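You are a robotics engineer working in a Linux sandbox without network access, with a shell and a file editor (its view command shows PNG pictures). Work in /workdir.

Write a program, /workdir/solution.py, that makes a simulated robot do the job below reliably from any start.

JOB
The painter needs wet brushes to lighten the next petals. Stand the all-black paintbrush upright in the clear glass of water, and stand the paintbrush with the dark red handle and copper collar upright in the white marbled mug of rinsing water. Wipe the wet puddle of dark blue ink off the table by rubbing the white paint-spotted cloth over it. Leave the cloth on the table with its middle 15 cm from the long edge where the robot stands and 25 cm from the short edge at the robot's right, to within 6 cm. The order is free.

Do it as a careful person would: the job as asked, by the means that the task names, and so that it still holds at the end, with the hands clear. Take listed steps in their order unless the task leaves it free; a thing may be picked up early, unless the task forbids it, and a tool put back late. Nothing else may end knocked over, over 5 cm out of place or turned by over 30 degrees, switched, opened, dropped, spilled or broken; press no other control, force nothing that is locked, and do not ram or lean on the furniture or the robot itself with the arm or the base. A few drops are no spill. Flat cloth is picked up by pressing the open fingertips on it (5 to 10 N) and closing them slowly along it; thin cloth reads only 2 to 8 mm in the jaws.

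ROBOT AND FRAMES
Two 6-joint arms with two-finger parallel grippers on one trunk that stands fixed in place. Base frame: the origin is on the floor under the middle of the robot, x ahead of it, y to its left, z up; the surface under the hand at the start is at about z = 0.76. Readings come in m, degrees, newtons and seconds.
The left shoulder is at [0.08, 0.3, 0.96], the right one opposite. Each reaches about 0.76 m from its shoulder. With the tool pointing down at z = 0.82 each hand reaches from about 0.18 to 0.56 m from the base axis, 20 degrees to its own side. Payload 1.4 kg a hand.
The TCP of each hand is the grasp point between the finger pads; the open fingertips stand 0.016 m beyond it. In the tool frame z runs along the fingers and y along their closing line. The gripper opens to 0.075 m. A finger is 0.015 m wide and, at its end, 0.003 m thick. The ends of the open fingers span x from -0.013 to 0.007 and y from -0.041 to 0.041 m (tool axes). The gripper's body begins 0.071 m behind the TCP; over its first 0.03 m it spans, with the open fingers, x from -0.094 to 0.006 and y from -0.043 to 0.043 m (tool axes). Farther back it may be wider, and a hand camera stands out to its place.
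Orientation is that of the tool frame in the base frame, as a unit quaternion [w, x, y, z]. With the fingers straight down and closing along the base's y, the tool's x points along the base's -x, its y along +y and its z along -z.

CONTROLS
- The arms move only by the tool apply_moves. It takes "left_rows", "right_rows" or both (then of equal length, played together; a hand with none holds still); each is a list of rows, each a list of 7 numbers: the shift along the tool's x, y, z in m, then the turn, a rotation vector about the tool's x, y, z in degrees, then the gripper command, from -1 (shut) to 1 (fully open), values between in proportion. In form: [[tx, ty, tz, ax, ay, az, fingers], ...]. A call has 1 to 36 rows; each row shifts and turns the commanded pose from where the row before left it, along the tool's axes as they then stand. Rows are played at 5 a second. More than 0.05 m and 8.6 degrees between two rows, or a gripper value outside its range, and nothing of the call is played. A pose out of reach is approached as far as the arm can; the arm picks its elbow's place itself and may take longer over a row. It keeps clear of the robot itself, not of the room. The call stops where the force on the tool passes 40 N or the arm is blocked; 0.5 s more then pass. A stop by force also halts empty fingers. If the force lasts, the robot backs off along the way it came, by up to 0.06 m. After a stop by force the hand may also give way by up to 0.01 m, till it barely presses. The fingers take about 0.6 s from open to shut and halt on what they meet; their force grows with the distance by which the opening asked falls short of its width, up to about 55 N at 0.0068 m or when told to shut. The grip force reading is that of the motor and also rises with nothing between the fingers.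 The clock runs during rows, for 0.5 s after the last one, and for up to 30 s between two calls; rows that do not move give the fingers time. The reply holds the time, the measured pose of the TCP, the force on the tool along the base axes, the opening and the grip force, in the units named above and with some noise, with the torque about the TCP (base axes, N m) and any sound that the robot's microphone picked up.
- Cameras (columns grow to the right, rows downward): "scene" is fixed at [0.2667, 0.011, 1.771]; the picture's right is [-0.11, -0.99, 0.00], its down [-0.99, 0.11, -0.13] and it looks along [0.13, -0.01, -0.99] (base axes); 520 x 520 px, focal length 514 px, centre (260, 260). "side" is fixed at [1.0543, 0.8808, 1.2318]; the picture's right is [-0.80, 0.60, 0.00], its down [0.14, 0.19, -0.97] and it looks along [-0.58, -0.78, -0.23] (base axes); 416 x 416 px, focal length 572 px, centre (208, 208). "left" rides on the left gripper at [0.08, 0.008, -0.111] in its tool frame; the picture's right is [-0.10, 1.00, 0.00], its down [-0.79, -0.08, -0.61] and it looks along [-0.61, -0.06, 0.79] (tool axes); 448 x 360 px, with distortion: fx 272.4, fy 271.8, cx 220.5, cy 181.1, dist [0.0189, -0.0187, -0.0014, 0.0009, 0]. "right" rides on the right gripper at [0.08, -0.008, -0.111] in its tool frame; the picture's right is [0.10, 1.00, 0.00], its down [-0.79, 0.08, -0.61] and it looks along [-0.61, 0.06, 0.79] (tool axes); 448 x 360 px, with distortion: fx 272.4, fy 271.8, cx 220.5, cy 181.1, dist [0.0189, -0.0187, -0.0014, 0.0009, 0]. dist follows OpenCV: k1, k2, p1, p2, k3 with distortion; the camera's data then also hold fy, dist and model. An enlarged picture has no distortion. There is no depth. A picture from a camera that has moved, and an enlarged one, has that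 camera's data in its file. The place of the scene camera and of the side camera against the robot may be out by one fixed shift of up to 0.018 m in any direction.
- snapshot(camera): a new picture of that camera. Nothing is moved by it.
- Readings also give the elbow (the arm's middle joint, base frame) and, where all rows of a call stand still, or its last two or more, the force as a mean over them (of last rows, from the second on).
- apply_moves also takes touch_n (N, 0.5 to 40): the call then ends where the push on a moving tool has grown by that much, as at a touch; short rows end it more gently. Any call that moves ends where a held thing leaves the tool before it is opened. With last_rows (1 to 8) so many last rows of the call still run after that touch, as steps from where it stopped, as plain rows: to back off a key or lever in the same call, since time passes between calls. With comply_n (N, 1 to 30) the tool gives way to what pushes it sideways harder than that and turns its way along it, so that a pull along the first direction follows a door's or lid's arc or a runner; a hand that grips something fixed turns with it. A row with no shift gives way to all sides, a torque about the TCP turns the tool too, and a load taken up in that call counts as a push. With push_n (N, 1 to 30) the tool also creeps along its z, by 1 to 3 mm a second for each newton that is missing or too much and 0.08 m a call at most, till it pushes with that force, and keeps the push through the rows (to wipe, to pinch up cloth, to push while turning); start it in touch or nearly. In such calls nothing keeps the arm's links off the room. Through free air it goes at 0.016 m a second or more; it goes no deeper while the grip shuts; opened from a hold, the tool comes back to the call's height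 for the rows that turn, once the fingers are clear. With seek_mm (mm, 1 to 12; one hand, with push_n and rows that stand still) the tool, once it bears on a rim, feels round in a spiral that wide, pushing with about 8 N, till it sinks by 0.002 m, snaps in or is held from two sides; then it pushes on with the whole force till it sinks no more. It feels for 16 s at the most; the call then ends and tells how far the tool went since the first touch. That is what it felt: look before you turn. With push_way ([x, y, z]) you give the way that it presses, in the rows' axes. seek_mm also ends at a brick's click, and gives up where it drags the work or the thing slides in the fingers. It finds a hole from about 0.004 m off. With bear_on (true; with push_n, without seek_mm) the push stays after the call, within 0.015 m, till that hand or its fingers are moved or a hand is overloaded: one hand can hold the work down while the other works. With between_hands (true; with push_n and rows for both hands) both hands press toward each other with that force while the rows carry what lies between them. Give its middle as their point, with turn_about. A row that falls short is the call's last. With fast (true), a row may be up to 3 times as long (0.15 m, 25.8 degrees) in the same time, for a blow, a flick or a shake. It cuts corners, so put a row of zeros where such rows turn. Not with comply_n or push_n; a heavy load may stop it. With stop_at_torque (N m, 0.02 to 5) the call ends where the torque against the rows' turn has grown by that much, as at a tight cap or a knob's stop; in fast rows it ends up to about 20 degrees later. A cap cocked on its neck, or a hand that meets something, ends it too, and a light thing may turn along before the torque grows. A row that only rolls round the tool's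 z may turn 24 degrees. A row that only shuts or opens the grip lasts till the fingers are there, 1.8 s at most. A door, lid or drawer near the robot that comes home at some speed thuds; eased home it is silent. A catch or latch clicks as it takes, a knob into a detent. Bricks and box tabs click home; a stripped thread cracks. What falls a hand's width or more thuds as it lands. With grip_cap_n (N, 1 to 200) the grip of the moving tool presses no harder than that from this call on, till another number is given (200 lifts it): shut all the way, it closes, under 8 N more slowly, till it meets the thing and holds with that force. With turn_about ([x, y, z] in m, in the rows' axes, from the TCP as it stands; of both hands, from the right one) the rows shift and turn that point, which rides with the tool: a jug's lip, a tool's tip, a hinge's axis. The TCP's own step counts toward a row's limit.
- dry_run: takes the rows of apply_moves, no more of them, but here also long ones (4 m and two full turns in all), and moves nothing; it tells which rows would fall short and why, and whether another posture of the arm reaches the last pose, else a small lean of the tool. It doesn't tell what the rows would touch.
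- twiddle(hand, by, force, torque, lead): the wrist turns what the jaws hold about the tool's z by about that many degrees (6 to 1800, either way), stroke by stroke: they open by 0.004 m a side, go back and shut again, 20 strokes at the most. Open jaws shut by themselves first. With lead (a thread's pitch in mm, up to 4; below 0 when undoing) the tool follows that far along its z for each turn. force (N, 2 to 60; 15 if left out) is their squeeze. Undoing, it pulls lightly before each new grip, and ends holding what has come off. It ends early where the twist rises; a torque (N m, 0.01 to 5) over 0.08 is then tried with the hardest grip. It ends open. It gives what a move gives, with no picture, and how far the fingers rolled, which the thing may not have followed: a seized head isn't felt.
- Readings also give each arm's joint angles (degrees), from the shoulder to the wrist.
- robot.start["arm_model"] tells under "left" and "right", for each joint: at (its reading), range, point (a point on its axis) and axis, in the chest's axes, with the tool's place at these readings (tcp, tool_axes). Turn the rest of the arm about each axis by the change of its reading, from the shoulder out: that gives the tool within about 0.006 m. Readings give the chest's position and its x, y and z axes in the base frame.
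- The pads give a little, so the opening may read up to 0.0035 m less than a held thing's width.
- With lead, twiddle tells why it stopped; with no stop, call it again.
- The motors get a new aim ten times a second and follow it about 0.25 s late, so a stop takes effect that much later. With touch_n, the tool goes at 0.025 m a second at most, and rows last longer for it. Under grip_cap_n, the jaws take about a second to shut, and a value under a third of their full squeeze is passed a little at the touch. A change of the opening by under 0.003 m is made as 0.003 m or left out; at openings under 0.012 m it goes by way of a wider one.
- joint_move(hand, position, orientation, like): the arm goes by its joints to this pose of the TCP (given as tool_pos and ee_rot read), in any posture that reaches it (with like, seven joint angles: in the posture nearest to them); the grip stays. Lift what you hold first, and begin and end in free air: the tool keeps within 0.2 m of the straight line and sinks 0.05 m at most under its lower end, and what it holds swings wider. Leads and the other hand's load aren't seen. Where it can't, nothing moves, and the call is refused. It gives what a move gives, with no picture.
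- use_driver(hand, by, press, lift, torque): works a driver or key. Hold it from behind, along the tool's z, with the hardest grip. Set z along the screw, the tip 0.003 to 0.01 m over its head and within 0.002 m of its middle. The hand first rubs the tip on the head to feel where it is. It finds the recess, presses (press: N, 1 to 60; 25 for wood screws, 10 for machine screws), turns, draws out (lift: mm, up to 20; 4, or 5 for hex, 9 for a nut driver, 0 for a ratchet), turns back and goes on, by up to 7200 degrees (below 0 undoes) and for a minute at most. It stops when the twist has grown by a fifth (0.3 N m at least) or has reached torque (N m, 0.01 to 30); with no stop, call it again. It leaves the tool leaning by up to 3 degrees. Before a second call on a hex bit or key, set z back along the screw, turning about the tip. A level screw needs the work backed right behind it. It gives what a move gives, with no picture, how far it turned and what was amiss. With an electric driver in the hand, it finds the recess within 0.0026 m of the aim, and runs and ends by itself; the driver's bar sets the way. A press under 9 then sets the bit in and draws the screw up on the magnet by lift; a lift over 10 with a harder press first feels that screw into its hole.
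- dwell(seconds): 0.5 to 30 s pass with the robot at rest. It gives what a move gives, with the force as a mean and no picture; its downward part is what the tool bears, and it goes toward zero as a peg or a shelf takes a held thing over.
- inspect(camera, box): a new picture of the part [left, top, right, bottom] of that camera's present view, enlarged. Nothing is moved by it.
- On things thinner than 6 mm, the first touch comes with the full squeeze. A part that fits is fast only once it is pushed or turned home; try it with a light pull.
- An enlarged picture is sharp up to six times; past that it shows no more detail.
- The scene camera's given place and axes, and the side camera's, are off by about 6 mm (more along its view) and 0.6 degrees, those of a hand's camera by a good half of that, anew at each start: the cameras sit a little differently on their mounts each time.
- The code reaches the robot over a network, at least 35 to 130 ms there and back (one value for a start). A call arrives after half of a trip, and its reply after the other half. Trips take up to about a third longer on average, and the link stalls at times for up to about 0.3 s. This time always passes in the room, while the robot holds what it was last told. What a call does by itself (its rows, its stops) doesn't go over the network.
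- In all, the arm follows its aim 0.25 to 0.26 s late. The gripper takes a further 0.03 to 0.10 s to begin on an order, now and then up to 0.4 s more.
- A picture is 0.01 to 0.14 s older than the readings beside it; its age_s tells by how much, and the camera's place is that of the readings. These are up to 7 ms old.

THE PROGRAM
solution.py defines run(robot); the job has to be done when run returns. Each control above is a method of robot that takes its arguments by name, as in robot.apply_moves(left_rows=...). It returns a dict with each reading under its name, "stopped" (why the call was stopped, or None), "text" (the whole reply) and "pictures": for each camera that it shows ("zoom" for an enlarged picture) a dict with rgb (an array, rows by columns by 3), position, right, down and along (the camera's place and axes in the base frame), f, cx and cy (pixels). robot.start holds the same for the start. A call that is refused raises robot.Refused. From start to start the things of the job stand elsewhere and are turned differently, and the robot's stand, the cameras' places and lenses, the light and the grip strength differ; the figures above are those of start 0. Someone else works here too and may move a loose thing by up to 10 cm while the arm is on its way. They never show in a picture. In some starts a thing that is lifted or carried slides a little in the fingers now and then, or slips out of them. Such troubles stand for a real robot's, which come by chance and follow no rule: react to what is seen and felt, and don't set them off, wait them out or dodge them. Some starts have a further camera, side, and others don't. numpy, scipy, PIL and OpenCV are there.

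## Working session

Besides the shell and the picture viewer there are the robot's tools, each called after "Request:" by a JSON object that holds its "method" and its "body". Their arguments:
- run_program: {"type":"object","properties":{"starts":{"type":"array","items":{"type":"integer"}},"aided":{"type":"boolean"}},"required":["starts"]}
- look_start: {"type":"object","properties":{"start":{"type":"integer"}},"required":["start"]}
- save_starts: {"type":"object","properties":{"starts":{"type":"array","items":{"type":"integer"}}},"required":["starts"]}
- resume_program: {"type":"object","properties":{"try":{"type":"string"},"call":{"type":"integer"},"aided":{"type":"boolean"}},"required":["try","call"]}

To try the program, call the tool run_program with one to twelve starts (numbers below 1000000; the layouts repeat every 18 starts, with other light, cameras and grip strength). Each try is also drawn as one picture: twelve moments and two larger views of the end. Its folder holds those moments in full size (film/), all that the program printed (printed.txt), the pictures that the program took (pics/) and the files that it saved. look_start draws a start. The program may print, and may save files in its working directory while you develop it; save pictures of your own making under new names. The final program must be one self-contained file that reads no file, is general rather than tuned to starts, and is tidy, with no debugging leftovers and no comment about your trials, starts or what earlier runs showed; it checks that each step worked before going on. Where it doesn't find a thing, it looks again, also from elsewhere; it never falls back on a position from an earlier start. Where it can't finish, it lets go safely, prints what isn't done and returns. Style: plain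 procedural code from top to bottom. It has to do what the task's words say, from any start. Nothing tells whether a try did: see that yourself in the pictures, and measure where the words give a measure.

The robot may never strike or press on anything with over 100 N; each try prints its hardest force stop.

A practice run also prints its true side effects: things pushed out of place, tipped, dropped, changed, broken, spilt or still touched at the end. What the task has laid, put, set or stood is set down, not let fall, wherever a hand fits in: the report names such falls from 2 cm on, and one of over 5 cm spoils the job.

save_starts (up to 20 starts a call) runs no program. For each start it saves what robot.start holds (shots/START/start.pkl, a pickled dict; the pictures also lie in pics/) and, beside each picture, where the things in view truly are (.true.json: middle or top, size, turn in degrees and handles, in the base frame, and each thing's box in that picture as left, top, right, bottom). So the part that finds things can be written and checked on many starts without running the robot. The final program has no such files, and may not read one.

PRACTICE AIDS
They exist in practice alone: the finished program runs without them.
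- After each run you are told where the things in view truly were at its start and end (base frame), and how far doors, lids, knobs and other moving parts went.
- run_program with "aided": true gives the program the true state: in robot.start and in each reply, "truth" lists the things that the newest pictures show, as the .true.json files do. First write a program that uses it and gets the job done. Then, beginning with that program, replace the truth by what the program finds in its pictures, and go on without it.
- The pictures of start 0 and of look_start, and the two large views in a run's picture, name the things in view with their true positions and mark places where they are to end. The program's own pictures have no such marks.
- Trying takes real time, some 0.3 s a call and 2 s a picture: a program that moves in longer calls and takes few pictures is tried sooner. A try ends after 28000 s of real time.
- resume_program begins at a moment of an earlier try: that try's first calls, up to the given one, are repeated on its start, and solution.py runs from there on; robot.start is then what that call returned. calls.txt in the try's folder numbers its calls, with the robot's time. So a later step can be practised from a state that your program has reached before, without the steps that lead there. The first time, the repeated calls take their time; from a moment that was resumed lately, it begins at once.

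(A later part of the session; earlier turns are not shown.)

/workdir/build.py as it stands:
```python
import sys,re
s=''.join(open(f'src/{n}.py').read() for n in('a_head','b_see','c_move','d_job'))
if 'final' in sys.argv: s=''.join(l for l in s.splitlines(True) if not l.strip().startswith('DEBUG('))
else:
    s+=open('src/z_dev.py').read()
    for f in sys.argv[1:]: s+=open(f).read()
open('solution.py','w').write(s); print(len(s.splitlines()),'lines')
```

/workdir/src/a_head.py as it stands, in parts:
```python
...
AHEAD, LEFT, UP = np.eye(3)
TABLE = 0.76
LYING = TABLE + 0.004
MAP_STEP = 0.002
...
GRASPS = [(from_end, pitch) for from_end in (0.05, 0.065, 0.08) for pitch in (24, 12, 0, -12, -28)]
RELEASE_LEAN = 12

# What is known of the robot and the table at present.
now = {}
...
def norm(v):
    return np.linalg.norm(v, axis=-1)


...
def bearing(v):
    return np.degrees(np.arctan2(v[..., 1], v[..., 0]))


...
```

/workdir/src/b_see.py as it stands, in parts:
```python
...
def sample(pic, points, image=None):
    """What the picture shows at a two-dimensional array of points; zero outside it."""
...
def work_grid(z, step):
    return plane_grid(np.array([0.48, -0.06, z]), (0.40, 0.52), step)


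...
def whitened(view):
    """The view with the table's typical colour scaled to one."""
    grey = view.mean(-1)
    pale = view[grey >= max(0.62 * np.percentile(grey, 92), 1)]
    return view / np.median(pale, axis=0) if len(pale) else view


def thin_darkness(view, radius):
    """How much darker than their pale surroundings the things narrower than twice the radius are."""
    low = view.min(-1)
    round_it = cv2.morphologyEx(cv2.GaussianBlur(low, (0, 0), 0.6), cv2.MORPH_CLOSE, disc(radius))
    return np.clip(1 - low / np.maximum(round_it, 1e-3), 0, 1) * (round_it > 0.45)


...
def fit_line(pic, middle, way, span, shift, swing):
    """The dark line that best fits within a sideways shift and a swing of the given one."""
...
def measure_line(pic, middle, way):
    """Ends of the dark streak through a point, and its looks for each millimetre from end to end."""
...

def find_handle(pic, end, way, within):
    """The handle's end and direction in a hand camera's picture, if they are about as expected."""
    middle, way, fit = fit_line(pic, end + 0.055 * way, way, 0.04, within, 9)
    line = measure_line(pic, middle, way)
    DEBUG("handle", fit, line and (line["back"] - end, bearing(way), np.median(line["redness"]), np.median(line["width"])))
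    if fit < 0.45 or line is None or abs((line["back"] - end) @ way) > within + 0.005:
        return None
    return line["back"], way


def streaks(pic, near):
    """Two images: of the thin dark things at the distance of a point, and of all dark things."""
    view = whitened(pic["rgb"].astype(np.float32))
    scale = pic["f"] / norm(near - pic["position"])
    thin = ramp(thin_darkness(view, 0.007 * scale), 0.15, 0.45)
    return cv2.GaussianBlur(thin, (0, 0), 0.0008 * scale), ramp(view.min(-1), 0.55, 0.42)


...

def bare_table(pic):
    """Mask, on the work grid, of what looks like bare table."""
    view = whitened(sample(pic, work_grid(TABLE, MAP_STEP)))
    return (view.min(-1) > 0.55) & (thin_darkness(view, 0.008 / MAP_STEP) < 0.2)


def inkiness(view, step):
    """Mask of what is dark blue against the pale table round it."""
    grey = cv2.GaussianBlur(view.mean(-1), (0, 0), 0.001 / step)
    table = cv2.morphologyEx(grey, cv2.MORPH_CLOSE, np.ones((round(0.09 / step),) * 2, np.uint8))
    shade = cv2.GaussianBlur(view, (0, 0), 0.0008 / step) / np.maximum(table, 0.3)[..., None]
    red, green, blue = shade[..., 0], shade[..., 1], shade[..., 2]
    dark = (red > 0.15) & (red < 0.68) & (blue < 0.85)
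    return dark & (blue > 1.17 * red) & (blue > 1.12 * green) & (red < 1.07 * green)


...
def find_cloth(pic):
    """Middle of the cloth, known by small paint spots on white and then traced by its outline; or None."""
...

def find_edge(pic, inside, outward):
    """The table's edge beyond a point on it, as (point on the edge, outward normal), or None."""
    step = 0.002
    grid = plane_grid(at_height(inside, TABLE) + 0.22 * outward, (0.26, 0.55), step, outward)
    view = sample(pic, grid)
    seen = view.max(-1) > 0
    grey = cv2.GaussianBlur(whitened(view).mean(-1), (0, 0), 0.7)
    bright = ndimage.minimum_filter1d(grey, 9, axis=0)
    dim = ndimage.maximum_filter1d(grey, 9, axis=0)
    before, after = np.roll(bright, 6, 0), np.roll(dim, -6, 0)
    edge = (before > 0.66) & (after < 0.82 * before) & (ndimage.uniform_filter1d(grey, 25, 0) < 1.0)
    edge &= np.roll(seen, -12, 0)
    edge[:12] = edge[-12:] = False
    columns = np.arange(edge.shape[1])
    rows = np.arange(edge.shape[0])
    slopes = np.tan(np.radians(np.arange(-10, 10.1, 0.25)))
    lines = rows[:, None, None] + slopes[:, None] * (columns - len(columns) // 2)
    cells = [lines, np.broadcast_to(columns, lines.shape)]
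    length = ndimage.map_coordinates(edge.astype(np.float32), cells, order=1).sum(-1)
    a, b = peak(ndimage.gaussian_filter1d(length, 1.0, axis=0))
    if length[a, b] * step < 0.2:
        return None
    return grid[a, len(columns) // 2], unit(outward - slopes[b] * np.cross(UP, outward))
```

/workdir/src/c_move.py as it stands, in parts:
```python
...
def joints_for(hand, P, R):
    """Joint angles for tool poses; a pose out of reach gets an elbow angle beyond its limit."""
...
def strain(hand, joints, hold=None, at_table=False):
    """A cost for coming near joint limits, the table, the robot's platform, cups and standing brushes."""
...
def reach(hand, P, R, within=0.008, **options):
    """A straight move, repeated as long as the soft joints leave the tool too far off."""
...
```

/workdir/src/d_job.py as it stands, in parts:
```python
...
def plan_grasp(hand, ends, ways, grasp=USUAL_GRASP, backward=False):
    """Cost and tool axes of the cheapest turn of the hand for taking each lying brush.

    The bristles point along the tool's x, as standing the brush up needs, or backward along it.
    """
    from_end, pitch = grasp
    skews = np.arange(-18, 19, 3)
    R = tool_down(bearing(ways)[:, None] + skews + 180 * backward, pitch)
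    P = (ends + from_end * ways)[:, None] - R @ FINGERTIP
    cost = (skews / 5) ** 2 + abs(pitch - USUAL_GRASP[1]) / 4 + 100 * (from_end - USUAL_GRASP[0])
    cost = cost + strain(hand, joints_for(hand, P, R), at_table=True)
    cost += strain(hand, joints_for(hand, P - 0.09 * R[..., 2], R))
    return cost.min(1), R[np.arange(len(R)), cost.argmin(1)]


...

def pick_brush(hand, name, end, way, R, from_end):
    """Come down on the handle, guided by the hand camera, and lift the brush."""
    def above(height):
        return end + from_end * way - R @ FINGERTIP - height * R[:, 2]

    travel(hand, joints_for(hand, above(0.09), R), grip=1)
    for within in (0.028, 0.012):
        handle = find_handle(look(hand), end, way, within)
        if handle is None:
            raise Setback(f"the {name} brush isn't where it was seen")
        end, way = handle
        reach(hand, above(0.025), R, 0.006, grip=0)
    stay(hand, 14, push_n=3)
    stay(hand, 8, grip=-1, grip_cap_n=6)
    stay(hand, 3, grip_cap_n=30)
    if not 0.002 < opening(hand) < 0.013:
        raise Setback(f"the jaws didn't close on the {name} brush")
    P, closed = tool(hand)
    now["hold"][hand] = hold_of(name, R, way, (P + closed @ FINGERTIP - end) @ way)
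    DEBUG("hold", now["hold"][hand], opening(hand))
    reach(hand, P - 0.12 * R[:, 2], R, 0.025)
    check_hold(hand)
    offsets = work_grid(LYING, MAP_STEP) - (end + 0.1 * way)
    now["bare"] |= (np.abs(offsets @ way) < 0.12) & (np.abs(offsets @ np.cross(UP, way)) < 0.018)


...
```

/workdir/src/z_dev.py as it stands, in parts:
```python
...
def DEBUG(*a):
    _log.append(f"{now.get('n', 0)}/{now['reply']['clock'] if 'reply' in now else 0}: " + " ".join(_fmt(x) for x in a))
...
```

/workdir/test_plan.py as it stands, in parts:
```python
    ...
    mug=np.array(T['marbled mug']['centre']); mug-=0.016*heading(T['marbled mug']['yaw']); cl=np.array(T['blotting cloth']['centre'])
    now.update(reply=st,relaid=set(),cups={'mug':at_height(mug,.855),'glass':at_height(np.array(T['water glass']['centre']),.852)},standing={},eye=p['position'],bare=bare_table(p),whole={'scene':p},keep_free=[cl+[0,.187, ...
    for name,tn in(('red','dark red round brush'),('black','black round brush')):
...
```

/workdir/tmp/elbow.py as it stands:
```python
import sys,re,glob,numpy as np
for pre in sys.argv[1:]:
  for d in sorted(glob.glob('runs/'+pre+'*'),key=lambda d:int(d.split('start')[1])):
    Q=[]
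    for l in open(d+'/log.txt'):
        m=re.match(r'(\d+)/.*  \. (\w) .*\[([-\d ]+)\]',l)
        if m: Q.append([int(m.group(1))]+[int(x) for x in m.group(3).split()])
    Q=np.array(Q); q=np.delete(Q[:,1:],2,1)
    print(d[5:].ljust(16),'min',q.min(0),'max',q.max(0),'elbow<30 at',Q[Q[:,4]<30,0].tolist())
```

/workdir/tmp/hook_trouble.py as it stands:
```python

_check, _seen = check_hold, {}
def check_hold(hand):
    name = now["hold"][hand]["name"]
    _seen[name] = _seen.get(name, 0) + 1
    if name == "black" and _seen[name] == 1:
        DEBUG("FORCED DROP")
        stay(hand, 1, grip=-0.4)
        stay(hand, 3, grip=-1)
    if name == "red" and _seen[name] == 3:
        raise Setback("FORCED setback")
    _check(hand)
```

```bash
cd /workdir && grep -n "handle\|PRINT" runs/028_start999983/log.txt | cut -c1-200 | head -50; ls shots | grep -c . ; ls shots/999983 2>&1; echo; grep -n "handle\|PRINT\|pick plan" runs/028_start271828/log.txt | cut -c1-200 | head -50
```

```text
148:22/46.2: handle 0.893 ([-0.002523 0.01196 0] 6 0.06082 0.006)
160:24/47.7: handle 0.914 ([-0.005863 -0.001622 0] 6 0.06252 0.007)
233:35/71.6: PRINT FORCED setback
332:49/105.1: handle 0.885 ([0.008987 0.006637 0] -57 0.04797 0.005)
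344:51/106.8: handle 0.889 ([-0.006078 0.002015 0] -57 0.04868 0.006)
456:68/139.5: PRINT the red brush isn't seen in the hand
646:101/200.6: PRINT the red brush isn't found
775:124/237.2: PRINT the red brush isn't found
899:146/273.1: PRINT the red brush isn't found
1028:169/309.2: PRINT the red brush isn't found
1057:173/310.3: PRINT the cloth can't be used from where it lies
1086:177/313.8: PRINT the cloth can't be used from where it lies
1115:181/317.3: PRINT the cloth can't be used from where it lies
1144:185/320.8: PRINT the cloth can't be used from where it lies
1173:189/324.3: PRINT the cloth can't be used from where it lies
1202:193/327.8: PRINT the cloth can't be used from where it lies
1235:197/331.3: PRINT the cloth can't be used from where it lies
1268:201/335.1: PRINT the cloth can't be used from where it lies
1301:205/338.8: PRINT the cloth can't be used from where it lies
1334:209/342.5: PRINT the cloth can't be used from where it lies
1367:213/346.5: PRINT the cloth can't be used from where it lies
1400:217/350.2: PRINT the cloth can't be used from where it lies
1449:224/366.6: handle 0.975 ([-0.00852 0.01489 0] 5.5 0.007234 0.009)
1461:226/368.1: handle 0.984 ([-0.007676 -0.003753 0] 5.5 0.007633 0.009)
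1518:235/384.4: PRINT the brush slipped out of the fingers
1585:245/409.8: handle 0.98 ([0.005396 0.01234 0] -3.5 0.007682 0.009)
1597:247/411.6: handle 0.971 ([-0.0351 -0.000788 0] -4.5 0.006746 0.008)
1598:247/411.6: PRINT the black brush isn't where it was seen
1671:258/438.4: handle 0.98 ([0.004398 0.0124 0] -3.5 0.007183 0.009)
1683:260/440.2: handle 0.978 ([-0.03418 -0.001917 0] -3.5 0.006389 0.009)
1684:260/440.2: PRINT the black brush isn't where it was seen
1757:271/466.7: handle 0.98 ([0.004398 0.0124 0] -3.5 0.007739 0.009)
1769:273/468.2: handle 0.978 ([-0.0341 -0.0008664 0] -4.5 0.006992 0.0085)
1770:273/468.2: PRINT the black brush isn't where it was seen
1843:284/494.9: handle 0.981 ([0.004398 0.0124 0] -3.5 0.00678 0.009)
1855:286/496.8: handle 0.98 ([-0.03518 -0.001856 0] -3.5 0.007363 0.008)
1856:286/496.8: PRINT the black brush isn't where it was seen
1929:297/523.5: handle 0.981 ([0.004398 0.0124 0] -3.5 0.007724 0.009)
1941:299/524.8: handle 0.976 ([-0.03504 0.0002102 0] -4.5 0.007256 0.008)
1942:299/524.8: PRINT the black brush isn't where it was seen
1988:306/538.9: PRINT Not done: standing the red brush in the mug
1989:306/538.9: PRINT Not done: wiping the ink off the table
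1990:306/538.9: PRINT Not done: leaving the cloth at its place
1991:306/538.9: PRINT Not done: standing the black brush in the glass
78
ls: cannot access 'shots/999983': No such file or directory

128:19/32.8: pick plan red [0.338 0.05471 0.764] 0.5 6 20.1 right -11.5 24 0.05 put_in_cup
146:22/45.6: handle 0.894 ([-0.004105 0.01196 0] 0.5 0.05214 0.005)
158:24/46.9: handle 0.899 ([-0.004991 -0.001044 0] 0.5 0.05136 0.006)
231:35/70.0: PRINT FORCED setback
311:47/95.4: pick plan red [0.432 0.07697 0.764] -18.5 0.464 13.2 right -21.5 12 0.05 put_in_cup
329:50/107.9: handle 0.894 ([-0.0041 0.009808 0] -18.5 0.05469 0.005)
341:52/109.6: handle 0.895 ([-0.005059 0.0006382 0] -18.5 0.05411 0.006)
765:120/258.1: pick plan black [0.288 0.127 0.764] 0 1.44 4.53 right -6 12 0.05 put_in_cup
783:123/270.8: handle 0.974 ([-0.006 0.011 0] 0 0.006867 0.008)
795:125/272.1: handle 0.978 ([-0.008 -0.001 0] 0 0.008733 0.008)
852:134/288.4: PRINT the brush slipped out of the fingers
898:141/302.0: pick plan black [0.277 0.132 0.764] -6 0 3.09 right -6 12 0.05 put_in_cup
916:144/314.5: handle 0.974 ([0.005128 0.01052 0] -6 0.00632 0.008)
928:146/315.9: handle 0.975 ([-0.02806 0.0009378 0] -6 0.009413 0.008)
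929:146/315.9: PRINT the black brush isn't where it was seen
975:153/330.2: pick plan black [0.277 0.132 0.764] -6 0 3.09 right -6 12 0.05 put_in_cup
993:156/342.5: handle 0.978 ([0.005128 0.01052 0] -6 0.006897 0.008)
1005:158/343.8: handle 0.977 ([-0.02806 0.0009378 0] -6 0.008936 0.008)
1006:158/343.8: PRINT the black brush isn't where it was seen
1052:165/357.9: pick plan black [0.277 0.132 0.764] -6 0 3.09 right -6 12 0.05 put_in_cup
1070:168/370.6: handle 0.973 ([0.005124 0.01047 0] -6.5 0.006429 0.008)
1082:170/372.6: handle 0.977 ([-0.02904 0.001296 0] -6.5 0.008941 0.008)
1083:170/372.6: PRINT the black brush isn't where it was seen
1129:177/386.6: pick plan black [0.277 0.132 0.764] -6 0 3.09 right -6 12 0.05 put_in_cup
1147:180/399.0: handle 0.974 ([0.005128 0.01052 0] -6 0.006098 0.008)
1159:182/400.6: handle 0.976 ([-0.02794 0.00188 0] -7 0.008944 0.008)
1160:182/400.6: PRINT the black brush isn't where it was seen
1206:189/414.9: pick plan black [0.277 0.132 0.764] -6 0 3.09 right -6 12 0.05 put_in_cup
1224:192/427.3: handle 0.974 ([0.006169 0.01079 0] -7 0.007039 0.008)
1236:194/429.0: handle 0.977 ([-0.02903 0.001549 0] -7 0.009747 0.008)
1237:194/429.0: PRINT the black brush isn't where it was seen
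1307:205/443.1: PRINT Not done: standing the black brush in the glass
```

```bash
cd /workdir && grep -n "T black" runs/028_start999983/log.txt | sed -n '230,245p' | cut -c1-100 | tail -3; python3 build.py && python3 test_plan.py > tmp/plan_before.txt; python3 - <<'E'
import re
p='src/b_see.py'; s=open(p).read()
old=s[s.index("def find_handle"):s.index("def streaks")]
new='''def find_handle(pic, end, way, within):
    """The handle's end and direction in a hand camera's picture, if they are about as expected."""
    middle, way, fit = fit_line(pic, end + 0.055 * way, way, 0.04, within, 9)
    line = measure_line(pic, middle, way)
    DEBUG("handle", fit, line and (line["back"] - end, bearing(way), np.median(line["redness"]), np.median(line["width"])))
    if fit < 0.45 or line is None or not -0.06 < (line["back"] - end) @ way < within + 0.005:
        return None
    # Past the table's edge the streak may run on into something dark below.
    overrun = max((end - line["back"]) @ way - within, 0)
    return line["back"] + overrun * way, way


'''
s=s.replace(old,new)
old=s[s.index("def bare_table"):s.index("def inkiness")]
s=s.replace(old,'')
new='''def bare_table(pic):
    """Mask, on the work grid, of bare table: what is pale and plain, and isn't the cloth."""
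    grid = work_grid(TABLE, MAP_STEP)
    view = whitened(sample(pic, grid))
    plain = (view.min(-1) > 0.55) & (thin_darkness(view, 0.008 / MAP_STEP) < 0.2)
    cloth = find_cloth(pic)
    return plain if cloth is None else plain & (norm(grid - cloth) > 0.11)


'''
s=s.replace("def find_edge(",new+"def find_edge(")
open(p,'w').write(s)

p='src/d_job.py'; s=open(p).read()
old='''    offsets = work_grid(LYING, MAP_STEP) - (end + 0.1 * way)
    now["bare"] |= (np.abs(offsets @ way) < 0.12) & (np.abs(offsets @ np.cross(UP, way)) < 0.018)
'''
s=s.replace(old,'')
s=s.replace('''    pick_brush(hand, name, end, way, R, from_end)
    put(hand)
''',old+'''    pick_brush(hand, name, end, way, R, from_end)
    put(hand)
''')
s=s.replace("cost += strain(hand, joints_for(hand, P - 0.09 * R[..., 2], R))\n    return cost.min(1)","cost += strain(hand, joints_for(hand, P - LIFT * R[..., 2], R))\n    return cost.min(1)")
s=s.replace("reach(hand, P - 0.12 * R[:, 2], R, 0.025)\n    check_hold","reach(hand, P - LIFT * R[:, 2], R, 0.025)\n    check_hold")
open(p,'w').write(s)
p='src/a_head.py'; s=open(p).read()
s=s.replace("RELEASE_LEAN = 12\n","LIFT = 0.12\nRELEASE_LEAN = 12\n")
open(p,'w').write(s)
E
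python3 build.py && sed -i 's/hold={})/hold={},cloth=None)/; s/^    now.update(reply=st,/    now["cloth"]=None; now["reply"]=st; now.update(reply=st,/' test_plan.py && python3 test_plan.py > tmp/plan_after.txt; cut -c1-200 tmp/plan_before.txt; echo; cut -c1-200 tmp/plan_after.txt
```

```text
1569:243/397.2:   T black rou (0.351 0.112 0.765) 81 90
1575:244/407.6:   T black rou (0.351 0.112 0.765) 81 90
1580:245/409.8:   T black rou (0.351 0.112 0.765) 81 90
1262 lines
1268 lines
0 red 5.79 15.3 right -12 12 0.05 put_in_cup       ['7.4', '2.09', '30', '-35'] tilt/elbow [0, 71, 0, 62]  [0.36 0.02 0.764] -40 12.7 0.04433 [0.384] 0.9 0.1
0 bla 0.649 10.4 right -6 12 0.08 put_in_cup       ['4.19', '1.28', '0', '-65'] tilt/elbow [0, 108, 0, 102]  [0.33 0.06 0.764] -40 10.1 0.05563 [0] 0.4 0.1
1 red 0.215 14.8 right -12 12 0.05 put_in_cup      ['7.23', '1.8', '15', '-65'] tilt/elbow [0, 66, 0, 56]  [0.39 0.1 0.764] 120 4.76 0.048 [0] 0.7 0.1
1 bla 0.649 11 right -6 12 0.08 put_in_cup         ['4.79', '1.28', '60', '-90'] tilt/elbow [0, 67, 0, 60]  [0.39 0.1 0.764] 120 5.37 0.048 [0] 0.5 0.1
2 red 3.54 19.6 right -12 12 0.05 put_in_cup       ['10.5', '1.8', '0', '-65'] tilt/elbow [0, 76, 0, 68]  [0.39 -0.1 0.764] 110 44.3 0.02197 [0] 0.6 0.1
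2 bla 1.44 3.59 right -6 12 0.05 put_in_cup        ['0.875', '1.28', '15', '-90'] tilt/elbow [0, 83, 0, 75]  [0.39 -0.1 0.764] 110 44.3 0.02197 [0] 0.2 0.1
3 red 0.215 16.4 right -12 12 0.05 put_in_cup      ['8.24', '2.4', '-30', '90'] tilt/elbow [0, 56, 0, 43]  [0.33 0.14 0.764] -10 6.64 0.04264 [0] 0.9 0.1
3 bla 0.649 12.8 right -6 12 0.08 put_in_cup       ['6.13', '1.8', '15', '-110'] tilt/elbow [0, 117, 0, 112]  [0.39 0.08 0.764] -40 3.52 0.05304 [0] 0.4 0.1
4 red 1.44 10.2 right -6 12 0.05 put_in_cup        ['6.97', '1.8', '-15', '65'] tilt/elbow [0, 70, 0, 61]  [0.33 0.12 0.764] -30 19.3 0.04 [0] 0.5 0.1
4 bla 3.37 9.59 right 0 12 0.08 put_in_cup         ['4.94', '1.28', '30', '-65'] tilt/elbow [0, 81, 0, 73]  [0.33 0.12 0.764] -30 18.9 0.04034 [0] 0.2 0.1
5 red 0.824 23.4 right -9 0 0.05 put_in_cup        ['9.43', '1.8', '15', '0'] tilt/elbow [0, 107, 0, 102]  [0.27 0.16 0.764] -20 12.2 0.04361 [0.0991] 0.8 0.1
5 bla 3.09 42.5 right -6 -12 0.065 put_in_cup      ['11.3', '1.8', '45', '0'] tilt/elbow [0, 122, 0, 116]  [0.27 0.12 0.764] -50 10.1 0.05883 [0.19] 0.4 0.1
6 red 0 25.1 right -6 0 0.05 put_in_cup            ['10', '6.05', '-15', '-35'] tilt/elbow [0, 81, 0, 73]  [0.42 0.02 0.764] -70 5.93 0.04839 [1.25] 0.9 0.1
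6 bla 7 33.4 right -6 -12 0.08 put_in_cup          ['17.4', '1.8', '-30', '0'] tilt/elbow [0, 104, 0, 98]  [0.42 0.02 0.764] -70 5.51 0.04839 [1.25] 0.4 0.1
7 red 1.44 16.4 right -6 12 0.05 put_in_cup        ['13.2', '1.8', '0', '-65'] tilt/elbow [0, 92, 0, 85]  [0.42 -0.24 0.764] -140 17.3 0.03476 [0] 0.6 0.1
7 bla 3.37 9.33 right 0 12 0.08 put_in_cup         ['4.16', '1.8', '15', '-90'] tilt/elbow [0, 69, 0, 59]  [0.27 0.18 0.764] -10 8.88 0.04397 [0.369] 0.2 0.1
8 red 3 12.8 right -9 12 0.05 put_in_cup           ['7.75', '1.8', '-30', '35'] tilt/elbow [0, 43, 4, 47]  [0.3 0.06 0.764] -10 12.4 0.04549 [0.126] 0.5 0.1
8 bla 3.69 10.9 right -3 12 0.08 put_in_cup        ['5.98', '1.28', '45', '-90'] tilt/elbow [0, 80, 0, 73]  [0.3 0.12 0.764] -10 4.27 0.06154 [0] 0.5 0.1
9 red 3 12.9 right -9 12 0.05 put_in_cup           ['7.86', '1.8', '0', '-65'] tilt/elbow [0, 68, 0, 58]  [0.42 0.06 0.764] -30 8.2 0.05839 [0] 0.5 0.1
9 bla 3.69 9.89 right -3 12 0.08 put_in_cup        ['4.93', '1.28', '15', '-65'] tilt/elbow [0, 120, 0, 115]  [0.39 0.1 0.764] 120 5.53 0.05 [0] 0.4 0.1
10 red 3.54 21 right -12 12 0.05 put_in_cup         ['9.12', '4.61', '-30', '90'] tilt/elbow [8, 48, 12, 47]  [0.42 0.06 0.764] -30 10.9 0.048 [0] 0.7 0.1
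10 bla 1.44 6.14 right -6 12 0.05 put_in_cup        ['2.9', '1.8', '30', '-90'] tilt/elbow [0, 103, 0, 98]  [0.33 0.14 0.764] -10 4.47 0.06 [0] 0.3 0.1
11 red 3.54 24.8 right -12 12 0.05 put_in_cup       ['12.2', '5.33', '15', '-65'] tilt/elbow [4, 42, 8, 44]  [0.42 0.06 0.764] -30 11.1 0.04716 [0] 0.9 0.1
11 bla 1.44 4.96 right -6 12 0.05 put_in_cup        ['2.25', '1.28', '30', '-90'] tilt/elbow [0, 46, 4, 48]  [0.33 0.12 0.764] -10 4.7 0.04754 [0.009076] 0.2 0.1
12 red 3.24 13.1 right -9 12 0.05 put_in_cup        ['7.47', '2.4', '0', '-35'] tilt/elbow [0, 77, 0, 69]  [0.27 0.18 0.764] 0 13.2 0.036 [0.36] 0.7 0.1
12 bla 3.69 9 right -3 12 0.08 put_in_cup           ['4.04', '1.28', '30', '-90'] tilt/elbow [0, 102, 0, 96]  [0.27 0.18 0.764] 0 19.9 0.036 [0.36] 0.4 0.1
13 red 3.34 18.1 right -12 12 0.05 put_in_cup       ['10.5', '1.8', '0', '-35'] tilt/elbow [0, 87, 0, 81]  [0.36 0.12 0.764] 120 8.5 0.042 [0.36] 1.0 0.1
13 bla 0.649 10.1 right -6 0 0.065 put_in_cup       ['1.38', '1.28', '30', '-90'] tilt/elbow [0, 73, 0, 64]  [0.27 0.06 0.764] -90 9.61 0.05079 [0] 0.4 0.1
14 red 3 15.2 right -9 12 0.05 put_in_cup           ['7.84', '4.12', '-30', '65'] tilt/elbow [0, 61, 0, 50]  [0.27 0.18 0.764] 0 21.4 0.03 [0.36] 0.7 0.1
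14 bla 3.69 9.75 right -3 12 0.08 put_in_cup        ['4.79', '1.28', '0', '-90'] tilt/elbow [0, 86, 0, 78]  [0.27 0.18 0.764] 0 27.8 0.03 [0.36] 0.5 0.1
15 red 0.665 22.9 right -9 0 0.05 put_in_cup        ['8.97', '1.8', '15', '-35'] tilt/elbow [0, 98, 0, 91]  [0.33 -1.11e-16 0.764] -30 10.7 0.05176 [0] 0.9 0.1
15 bla 3.09 36.8 right -6 -12 0.065 put_in_cup      ['5.56', '1.8', '45', '0'] tilt/elbow [0, 123, 0, 118]  [0.3 0.08 0.764] -40 6.72 0.07534 [0] 0.4 0.1
16 red 3 12.3 right -9 12 0.05 put_in_cup           ['7.3', '1.8', '15', '-35'] tilt/elbow [0, 66, 0, 56]  [0.39 0.06 0.764] -50 12.1 0.04507 [0] 0.4 0.1
16 bla 3.69 9.5 right -3 12 0.08 put_in_cup         ['4.54', '1.28', '30', '-90'] tilt/elbow [0, 112, 0, 107]  [0.3 0.16 0.764] -10 4.59 0.066 [0] 0.4 0.1
17 red 3.54 16.6 right -9 24 0.05 put_in_cup        ['5.69', '2.4', '-15', '90'] tilt/elbow [4, 52, 4, 37]  [0.33 0.06 0.764] -10 14.9 0.04163 [0.564] 0.5 0.1
17 bla 1.44 15.4 right -6 12 0.05 put_in_cup        ['6.17', '7.83', '30', '-90'] tilt/elbow [0, 98, 0, 92]  [0.33 0.14 0.764] -10 4.44 0.05154 [0] 0.6 0.1

0 red 5.79 15.3 right -12 12 0.05 put_in_cup       ['7.4', '2.09', '30', '-35'] tilt/elbow [0, 71, 0, 62]  [0.36 0.02 0.764] -40 12.7 0.04433 [0.384] 0.9 0.1
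0 bla 4.19 10.4 right -6 12 0.08 put_in_cup        ['4.19', '1.28', '0', '-65'] tilt/elbow [0, 108, 0, 102]  [0.33 0.06 0.764] -40 10.1 0.05563 [0] 0.5 0.1
1 red 3 14.8 right -12 12 0.05 put_in_cup          ['7.23', '1.8', '15', '-65'] tilt/elbow [0, 66, 0, 56]  [0.39 0.1 0.764] 120 4.76 0.048 [0] 0.9 0.1
1 bla 4 11 right -6 12 0.08 put_in_cup             ['4.79', '1.28', '60', '-90'] tilt/elbow [0, 67, 0, 60]  [0.39 0.1 0.764] 120 5.37 0.048 [0] 0.4 0.1
2 red 6 19.6 right -12 12 0.05 put_in_cup          ['10.5', '1.8', '0', '-65'] tilt/elbow [0, 76, 0, 68]  [0.42 0.04 0.764] -30 46.4 0.02257 [0.0004354] 0.6 0.1
2 bla 1.44 3.59 right -6 12 0.05 put_in_cup        ['0.875', '1.28', '15', '-90'] tilt/elbow [0, 83, 0, 75]  [0.42 0.04 0.764] -30 46.6 0.02257 [0.0004354] 0.2 0.1
3 red 3 16.4 right -12 12 0.05 put_in_cup          ['8.24', '2.4', '-30', '90'] tilt/elbow [0, 56, 0, 43]  [0.33 0.14 0.764] -10 6.64 0.04264 [0] 1.0 0.1
3 bla 4 12.8 right -6 12 0.08 put_in_cup           ['6.13', '1.8', '15', '-110'] tilt/elbow [0, 117, 0, 112]  [0.36 0.08 0.764] -30 3.6 0.06952 [0] 0.4 0.1
4 red 1.44 10.2 right -6 12 0.05 put_in_cup        ['6.97', '1.8', '-15', '65'] tilt/elbow [0, 70, 0, 61]  [0.33 0.12 0.764] -30 19.3 0.04 [0.57] 0.6 0.1
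4 bla 3.37 9.59 right 0 12 0.08 put_in_cup         ['4.94', '1.28', '30', '-65'] tilt/elbow [0, 81, 0, 73]  [0.33 0.12 0.764] -30 18.9 0.04034 [0.57] 0.2 0.1
5 red 0.824 23.4 right -9 0 0.05 put_in_cup        ['9.43', '1.8', '15', '0'] tilt/elbow [0, 107, 0, 102]  [0.27 0.16 0.764] -20 12.2 0.04361 [1.55] 0.7 0.1
5 bla 4.66 43.4 right -9 -12 0.065 put_in_cup      ['11.3', '1.8', '45', '0'] tilt/elbow [0, 122, 0, 116]  [0.3 0.06 0.764] -50 11.3 0.05358 [0] 0.3 0.1
6 red 3.59 25.1 right -6 0 0.05 put_in_cup         ['10', '6.05', '-15', '-35'] tilt/elbow [0, 81, 0, 73]  [0.42 -1.11e-16 0.764] -60 8.56 0.04279 [0.124] 0.9 0.1
6 bla 7 35.2 right -6 -12 0.065 put_in_cup         ['5.53', '1.8', '-30', '0'] tilt/elbow [0, 102, 0, 96]  [0.42 -1.11e-16 0.764] -60 8.45 0.04279 [0.124] 0.3 0.1
7 red 1.44 16.4 right -6 12 0.05 put_in_cup        ['13.2', '1.8', '0', '-65'] tilt/elbow [0, 92, 0, 85]  [0.27 0.12 0.764] 0 22.8 0.03839 [0.495] 0.6 0.1
7 bla 3.37 9.33 right 0 12 0.08 put_in_cup         ['4.16', '1.8', '15', '-90'] tilt/elbow [0, 69, 0, 59]  [0.27 0.18 0.764] -10 8.88 0.04397 [1.48] 0.2 0.1
8 red 3 12.8 right -9 12 0.05 put_in_cup           ['7.75', '1.8', '-30', '35'] tilt/elbow [0, 43, 4, 47]  [0.3 0.06 0.764] -10 12.4 0.04549 [0.126] 0.5 0.1
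8 bla 3.69 10.9 right -3 12 0.08 put_in_cup        ['5.98', '1.28', '45', '-90'] tilt/elbow [0, 80, 0, 73]  [0.3 0.12 0.764] -10 4.27 0.06154 [0] 0.5 0.1
9 red 3 12.9 right -9 12 0.05 put_in_cup           ['7.86', '1.8', '0', '-65'] tilt/elbow [0, 68, 0, 58]  [0.42 0.06 0.764] -30 8.2 0.05839 [0] 0.5 0.1
9 bla 3.69 9.89 right -3 12 0.08 put_in_cup        ['4.93', '1.28', '15', '-65'] tilt/elbow [0, 120, 0, 115]  [0.39 0.1 0.764] 120 5.53 0.05 [0] 0.4 0.1
10 red 6 21 right -12 12 0.05 put_in_cup            ['9.12', '4.61', '-30', '90'] tilt/elbow [8, 48, 12, 47]  [0.42 0.06 0.764] -30 10.9 0.048 [0] 0.6 0.1
10 bla 1.44 6.14 right -6 12 0.05 put_in_cup        ['2.9', '1.8', '30', '-90'] tilt/elbow [0, 103, 0, 98]  [0.33 0.14 0.764] -10 4.47 0.06 [0] 0.3 0.1
11 red 6 24.8 right -12 12 0.05 put_in_cup          ['12.2', '5.33', '15', '-65'] tilt/elbow [4, 42, 8, 44]  [0.42 0.06 0.764] -30 11.1 0.04716 [0] 0.8 0.1
11 bla 1.44 4.96 right -6 12 0.05 put_in_cup        ['2.25', '1.28', '30', '-90'] tilt/elbow [0, 46, 4, 48]  [0.33 0.12 0.764] -10 4.7 0.04754 [0.009076] 0.2 0.1
12 red 3.24 13.1 right -9 12 0.05 put_in_cup        ['7.47', '2.4', '0', '-35'] tilt/elbow [0, 77, 0, 69]  [0.27 0.18 0.764] 0 13.2 0.036 [0.397] 0.5 0.1
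12 bla 3.69 9 right -3 12 0.08 put_in_cup           ['4.04', '1.28', '30', '-90'] tilt/elbow [0, 102, 0, 96]  [0.27 0.18 0.764] 0 19.9 0.036 [0.397] 0.4 0.1
13 red 3.34 18.1 right -12 12 0.05 put_in_cup       ['10.5', '1.8', '0', '-35'] tilt/elbow [0, 87, 0, 81]  [0.36 0.12 0.764] 120 8.5 0.042 [0.36] 1.0 0.1
13 bla 4.01 10.1 right -6 0 0.065 put_in_cup        ['1.38', '1.28', '30', '-90'] tilt/elbow [0, 73, 0, 64]  [0.36 0.04 0.764] 120 9.73 0.042 [0.74] 0.4 0.1
14 red 3 15.2 right -9 12 0.05 put_in_cup           ['7.84', '4.12', '-30', '65'] tilt/elbow [0, 61, 0, 50]  [0.27 0.18 0.764] 0 21.4 0.03 [0.397] 0.6 0.1
14 bla 3.69 9.75 right -3 12 0.08 put_in_cup        ['4.79', '1.28', '0', '-90'] tilt/elbow [0, 86, 0, 78]  [0.27 0.18 0.764] 0 27.8 0.03 [0.397] 0.4 0.1
15 red 0.665 22.9 right -9 0 0.05 put_in_cup        ['8.97', '1.8', '15', '-35'] tilt/elbow [0, 98, 0, 91]  [0.33 -1.11e-16 0.764] -30 10.7 0.05176 [0] 0.7 0.1
15 bla 4.66 37.7 right -9 -12 0.065 put_in_cup      ['5.56', '1.8', '45', '0'] tilt/elbow [0, 123, 0, 118]  [0.3 0.08 0.764] -40 6.72 0.07534 [0] 0.4 0.1
16 red 3 12.3 right -9 12 0.05 put_in_cup           ['7.3', '1.8', '15', '-35'] tilt/elbow [0, 66, 0, 56]  [0.27 0.18 0.764] 0 13.2 0.036 [0.397] 0.5 0.1
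16 bla 3.69 9.5 right -3 12 0.08 put_in_cup         ['4.54', '1.28', '30', '-90'] tilt/elbow [0, 112, 0, 107]  [0.3 0.16 0.764] -10 4.59 0.066 [0.36] 0.4 0.1
17 red 6 16.6 right -9 24 0.05 put_in_cup           ['5.69', '2.4', '-15', '90'] tilt/elbow [4, 52, 4, 37]  [0.33 0.06 0.764] -10 14.9 0.04163 [0.564] 0.5 0.1
17 bla 1.44 15.4 right -6 12 0.05 put_in_cup        ['6.17', '7.83', '30', '-90'] tilt/elbow [0, 98, 0, 92]  [0.33 0.14 0.764] -10 4.44 0.05154 [0] 0.5 0.1
```

```bash
cd /workdir && python3 - <<'E'
p='src/b_see.py'; s=open(p).read()
s=s.replace('''    # Past the table's edge the streak may run on into something dark below.
    overrun = max((end - line["back"]) @ way - within, 0)
    return line["back"] + overrun * way, way
''','''    return line["back"], way
''')
open(p,'w').write(s)
p='src/d_job.py'; s=open(p).read()
s=s.replace('''        end, way = handle
''','''        # A handle that juts over the table's edge looks shorter from afar; the grip stays over the table.
        from_end = min(from_end + max((end - handle[0]) @ way - within, 0), 0.09)
        end, way = handle
''')
open(p,'w').write(s)
E
python3 build.py tmp/hook_trouble.py
```

```text
1280 lines
```

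Request:
{"method": "run_program", "body": {"starts": [999983,271828,2], "aided": true}}

```text
start 999983: the program ran to its end; ended at 348 s after 175 calls; force stops 0; side effects: none; picture: runs/029_start999983/film.png
truly, at the start (base frame, m): black round brush middle [0.376, 0.12, 0.764], turned -90.0 degrees; water glass middle [0.681, -0.07, 0.806], turned -84.0 degrees; dark red round brush middle [0.421, 0.05, 0.764], turned -90.0 degrees; marbled mug middle [0.653, 0.066, 0.807], turned -79.0 degrees; blotting cloth middle [0.413, -0.222, 0.763], its own corners [[0.321, -0.143, 0.763], [0.334, -0.31, 0.763], [0.5, -0.299, 0.766], [0.488, -0.133, 0.763]], 100% lying open; white table top [0.775, 0.3, 0.76], turned -90.0 degrees; brush tuft middle [0.476, 0.12, 0.764], turned to -0.0 degrees (shut 0.0, open 75.0); blue grey paint pan middle [0.594, 0.25, 0.766], turned -101.0 degrees; burnt sienna paint pan middle [0.601, 0.288, 0.766], turned -101.0 degrees; lamp black paint pan middle [0.587, 0.212, 0.766], turned -101.0 degrees; sap green paint pan middle [0.608, 0.326, 0.766], turned -101.0 degrees; turquoise paint pan middle [0.616, 0.364, 0.766], turned -101.0 degrees; folding palette middle [0.624, 0.303, 0.766], turned -101.0 degrees; rose paint pan middle [0.632, 0.243, 0.766], turned -101.0 degrees; scarlet paint pan middle [0.64, 0.281, 0.766], turned -101.0 degrees; violet paint pan middle [0.625, 0.205, 0.766], turned -101.0 degrees
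truly, at the end (base frame, m): black round brush middle [0.707, -0.096, 0.86], turned 109.0 degrees; water glass middle [0.681, -0.07, 0.806], turned -84.0 degrees; dark red round brush middle [0.676, 0.072, 0.853], turned 94.0 degrees; marbled mug middle [0.653, 0.066, 0.807], turned -79.0 degrees; blotting cloth middle [0.43, -0.2, 0.77], its own corners [[0.356, -0.112, 0.764], [0.348, -0.249, 0.763], [0.512, -0.273, 0.764], [0.495, -0.17, 0.763]], 68% lying open; white table top [0.775, 0.3, 0.76], turned -90.0 degrees
truly, parts that move: brush tuft turns from 0 (shut) to 75 (open) degrees: -0 at the start, -0 to -0 on the way, -0 at the end; brush tuft turns from 0 (shut) to 75 (open) degrees: 0 at the start, 0 to 0 on the way, 0 at the end; brush tuft turns from 0 (shut) to 75 (open) degrees: -0 at the start, -0 to -0 on the way, -0 at the end; brush tuft turns from 0 (shut) to 75 (open) degrees: 0 at the start, 0 to 0 on the way, 0 at the end; brush tuft turns from 0 (shut) to 75 (open) degrees: -0 at the start, -0 to -0 on the way, -0 at the end; brush tuft turns from 0 (shut) to 75 (open) degrees: -0.1 at the start, -0.1 to -0.1 on the way, -0.1 at the end; brush tuft turns from 0 (shut) to 75 (open) degrees: -0.1 at the start, -0.1 to -0.1 on the way, -0.1 at the end; brush tuft turns from 0 (shut) to 75 (open) degrees: -0.1 at the start, -0.1 to -0.1 on the way, -0.1 at the end
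FORCED setback
the brush slipped out of the fingers

start 271828: the program ran to its end; ended at 365 s after 178 calls; force stops 0; side effects: none; picture: runs/029_start271828/film.png
truly, at the start (base frame, m): black round brush middle [0.376, 0.12, 0.764], turned -90.0 degrees; water glass middle [0.565, -0.204, 0.806], turned -152.0 degrees; dark red round brush middle [0.421, 0.05, 0.764], turned -90.0 degrees; marbled mug middle [0.73, -0.052, 0.807], turned -33.0 degrees; blotting cloth middle [0.413, -0.222, 0.763], its own corners [[0.321, -0.143, 0.763], [0.334, -0.31, 0.763], [0.5, -0.299, 0.766], [0.488, -0.133, 0.763]], 100% lying open; white table top [0.775, 0.3, 0.76], turned -90.0 degrees; brush tuft middle [0.476, 0.12, 0.764], turned to -0.0 degrees (shut 0.0, open 75.0); blue grey paint pan middle [0.594, 0.25, 0.766], turned -101.0 degrees; burnt sienna paint pan middle [0.601, 0.288, 0.766], turned -101.0 degrees; lamp black paint pan middle [0.587, 0.212, 0.766], turned -101.0 degrees; sap green paint pan middle [0.608, 0.326, 0.766], turned -101.0 degrees; turquoise paint pan middle [0.616, 0.364, 0.766], turned -101.0 degrees; folding palette middle [0.624, 0.303, 0.766], turned -101.0 degrees; rose paint pan middle [0.632, 0.243, 0.766], turned -101.0 degrees; scarlet paint pan middle [0.64, 0.281, 0.766], turned -101.0 degrees; violet paint pan middle [0.625, 0.205, 0.766], turned -101.0 degrees
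truly, at the end (base frame, m): black round brush middle [0.557, -0.24, 0.859], turned 131.0 degrees; water glass middle [0.565, -0.204, 0.806], turned -152.0 degrees; dark red round brush middle [0.745, -0.051, 0.854], turned 131.0 degrees; marbled mug middle [0.73, -0.052, 0.807], turned -32.0 degrees; blotting cloth middle [0.427, -0.206, 0.765], its own corners [[0.365, -0.111, 0.763], [0.338, -0.276, 0.763], [0.504, -0.289, 0.765], [0.492, -0.125, 0.763]], 93% lying open; white table top [0.775, 0.3, 0.76], turned -90.0 degrees
truly, parts that move: brush tuft turns from 0 (shut) to 75 (open) degrees: -0 at the start, -0 to 75 on the way, -0 at the end; brush tuft turns from 0 (shut) to 75 (open) degrees: 0 at the start, 0 to 0 on the way, 0 at the end; brush tuft turns from 0 (shut) to 75 (open) degrees: -0 at the start, -0 to -0 on the way, -0 at the end; brush tuft turns from 0 (shut) to 75 (open) degrees: -0.1 at the start, -0.1 to -0.1 on the way, -0.1 at the end; brush tuft turns from 0 (shut) to 75 (open) degrees: -0.1 at the start, -0.1 to -0.1 on the way, -0.1 at the end; brush tuft turns from 0 (shut) to 75 (open) degrees: -0.1 at the start, -0.1 to -0.1 on the way, -0.1 at the end; brush tuft turns from 0 (shut) to 75 (open) degrees: 0 at the start, 0 to 0 on the way, 0 at the end; brush tuft turns from 0 (shut) to 75 (open) degrees: -0.1 at the start, -0.1 to -0.1 on the way, -0.1 at the end
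FORCED setback
the brush slipped out of the fingers

start 2: the program ran to its end; ended at 363 s after 198 calls; force stops 0; side effects: none; picture: runs/029_start2/film.png
truly, at the start (base frame, m): black round brush middle [0.376, 0.12, 0.764], turned -90.0 degrees; water glass middle [0.66, -0.13, 0.806], turned 169.0 degrees; dark red round brush middle [0.421, 0.05, 0.764], turned -90.0 degrees; marbled mug middle [0.604, 0.06, 0.807], turned 23.0 degrees; blotting cloth middle [0.413, -0.222, 0.763], its own corners [[0.321, -0.143, 0.763], [0.334, -0.31, 0.763], [0.5, -0.299, 0.766], [0.488, -0.133, 0.763]], 100% lying open; brush tuft middle [0.476, 0.12, 0.764], turned to -0.0 degrees (shut 0.0, open 75.0); blue grey paint pan middle [0.594, 0.25, 0.766], turned -101.0 degrees; burnt sienna paint pan middle [0.601, 0.288, 0.766], turned -101.0 degrees; lamp black paint pan middle [0.587, 0.212, 0.766], turned -101.0 degrees; sap green paint pan middle [0.608, 0.326, 0.766], turned -101.0 degrees; turquoise paint pan middle [0.616, 0.364, 0.766], turned -101.0 degrees; folding palette middle [0.624, 0.303, 0.766], turned -101.0 degrees; rose paint pan middle [0.632, 0.243, 0.766], turned -101.0 degrees; scarlet paint pan middle [0.64, 0.281, 0.766], turned -101.0 degrees; violet paint pan middle [0.625, 0.205, 0.766], turned -101.0 degrees; orange paint pan middle [0.647, 0.319, 0.766], turned -101.0 degrees
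truly, at the end (base frame, m): black round brush middle [0.689, -0.152, 0.858], turned -120.0 degrees; water glass middle [0.66, -0.13, 0.806], turned 169.0 degrees; dark red round brush middle [0.619, 0.056, 0.853], turned 123.0 degrees; marbled mug middle [0.604, 0.06, 0.807], turned 23.0 degrees; blotting cloth middle [0.439, -0.185, 0.768], its own corners [[0.374, -0.094, 0.763], [0.369, -0.259, 0.763], [0.532, -0.251, 0.766], [0.463, -0.105, 0.763]], 79% lying open
truly, parts that move: brush tuft turns from 0 (shut) to 75 (open) degrees: -0 at the start, -0 to 6.6 on the way, 6.6 at the end; brush tuft turns from 0 (shut) to 75 (open) degrees: 0 at the start, 0 to 0 on the way, 0 at the end; brush tuft turns from 0 (shut) to 75 (open) degrees: -0 at the start, -0 to -0 on the way, -0 at the end; brush tuft turns from 0 (shut) to 75 (open) degrees: 0 at the start, 0 to 0 on the way, 0 at the end; brush tuft turns from 0 (shut) to 75 (open) degrees: -0 at the start, -0 to -0 on the way, -0 at the end; brush tuft turns from 0 (shut) to 75 (open) degrees: -0 at the start, -0 to -0 on the way, -0 at the end; brush tuft turns from 0 (shut) to 75 (open) degrees: -0 at the start, -0 to -0 on the way, -0 at the end; brush tuft turns from 0 (shut) to 75 (open) degrees: -0 at the start, -0 to -0 on the way, -0 at the end
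FORCED setback
the brush slipped out of the fingers
```

```bash
cd /workdir && for d in runs/029_*; do echo == $d; grep -n " lay \|PRINT\|handle\|hold {" $d/log.txt | cut -c1-170; done; python3 tmp/elbow.py 029; python3 build.py final; awk 'length>120' solution.py; grep -n "DEBUG\|truth\|open(" solution.py; python3 -m pyflakes solution.py 2>&1 | head
```

```text
== runs/029_start2
148:21/47.0: handle 0.909 ([-0.011 2.082e-17 0] 0 0.04543 0.006)
166:24/49.0: handle 0.911 ([-0.001 -0.003 0] 0 0.049 0.006)
203:30/59.9: hold {name:red end:[-0.05782 1.19e-19 0.0008481] way:[0.978 -2.123e-18 0.208]} 0.005
251:37/73.0: PRINT FORCED setback
269:40/75.9: lay [0.42 0.06 0.764] -40 21.8 0.03375 [1.44]
365:54/112.3: handle 0.889 ([-0.007167 0.0007925 0] -40 0.04683 0.006)
377:56/113.6: handle 0.889 ([-0.001805 -0.003707 0] -40 0.04874 0.006)
414:62/124.5: hold {name:red end:[-0.05474 -2.415e-18 0.001501] way:[0.978 4.564e-17 0.208]} 0.0048
849:131/263.3: handle 0.976 ([-0.013 0.0001134 0] -0.5 0.001475 0.008)
867:134/265.3: handle 0.978 ([-0.002009 -0.0009825 0] -0.5 0.001407 0.008)
892:138/274.8: hold {name:black end:[-0.05359 -2.41e-20 0.001747] way:[0.978 4.661e-19 0.208]} 0.0078
918:142/280.0: PRINT the brush slipped out of the fingers
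985:152/306.7: handle 0.973 ([0 2.776e-17 0] -3 -0.0001799 0.008)
997:154/308.1: handle 0.981 ([0.0007893 -0.004047 0] -3 0.001268 0.009)
1022:158/317.6: hold {name:black end:[-0.05434 -6.424e-20 0.001587] way:[0.978 1.224e-18 0.208]} 0.0081
== runs/029_start271828
155:22/47.0: handle 0.892 ([-0.005105 0.01196 0] 0.5 0.05309 0.005)
167:24/48.4: handle 0.901 ([-0.003991 -0.001035 0] 0.5 0.05268 0.006)
192:28/58.1: hold {name:red end:[-0.0513 1.057e-18 -0.009006] way:[0.914 -1.999e-17 0.407]} 0.0047
240:35/71.8: PRINT FORCED setback
252:37/73.8: lay [0.42 0.08 0.764] -20 11.7 0.042 [0.288]
346:51/111.3: handle 0.919 ([-0.005679 0.01139 0] -18.5 0.05353 0.006)
358:53/112.8: handle 0.884 ([-0.004745 -0.001576 0] -18.5 0.05894 0.006)
389:58/123.3: hold {name:red end:[-0.05329 -1.415e-18 -0.009891] way:[0.914 2.571e-17 0.407]} 0.0047
777:119/266.9: handle 0.973 ([-0.006096 0.01095 0] 0.5 0.006928 0.008)
789:121/268.2: handle 0.976 ([-0.009 -7.854e-05 0] 0.5 0.008237 0.008)
820:126/278.7: hold {name:black end:[-0.05292 -1.83e-19 0.00189] way:[0.978 3.586e-18 0.208]} 0.0077
840:129/283.3: PRINT the brush slipped out of the fingers
907:139/310.7: handle 0.97 ([0.006122 0.01042 0] -6 0.007236 0.008)
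919:141/312.1: handle 0.973 ([-0.03015 0.0001523 0] -6 0.008502 0.008)
950:146/322.6: hold {name:black end:[-0.06864 -5.785e-19 -0.001452] way:[0.978 8.621e-18 0.208]} 0.0077
== runs/029_start999983
157:22/48.1: handle 0.896 ([-0.002733 0.01394 0] 5.5 0.06253 0.006)
169:24/49.4: handle 0.917 ([-0.005877 -0.00157 0] 5.5 0.06186 0.007)
194:28/59.2: hold {name:red end:[-0.05513 1.132e-19 0.00142] way:[0.978 -2.123e-18 0.208]} 0.0051
236:34/72.5: PRINT FORCED setback
248:36/74.4: lay [0.42 0.06 0.764] -30 11.6 0.04898 [0]
344:50/111.0: handle 0.912 ([-0.003363 0.01179 0] -29 0.05717 0.006)
356:52/112.7: handle 0.905 ([-0.006217 0.00116 0] -29 0.05786 0.006)
387:57/123.8: hold {name:red end:[-0.05213 7.595e-19 0.002058] way:[0.978 -1.512e-17 0.208]} 0.0046
775:118/249.3: handle 0.975 ([-0.008524 0.01439 0] 5.5 0.006652 0.009)
787:120/250.7: handle 0.984 ([-0.008767 -0.002853 0] 5.5 0.006721 0.009)
818:125/261.3: hold {name:black end:[-0.05337 -2.4e-20 0.001794] way:[0.978 4.661e-19 0.208]} 0.0078
838:128/265.7: PRINT the brush slipped out of the fingers
905:138/292.9: handle 0.973 ([0.002212 0.01358 0] -2 0.007037 0.008)
917:140/294.3: handle 0.98 ([-0.02904 -0.001021 0] -3 0.006989 0.009)
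948:145/305.3: hold {name:black end:[-0.06786 -4.454e-19 -0.001287] way:[0.978 6.716e-18 0.208]} 0.0078
029_start2       min [ -60   10   35  -42   57 -111] max [ 70  66 114  81 102   8] elbow<30 at []
029_start271828  min [ -60   10   38  -43   14 -109] max [ 71  68 110  81 114  10] elbow<30 at []
029_start999983  min [ -61   10   24  -41   59 -110] max [ 72  67 105  85 102  54] elbow<30 at [58]
1211 lines
python3.13: No module named pyflakes
```

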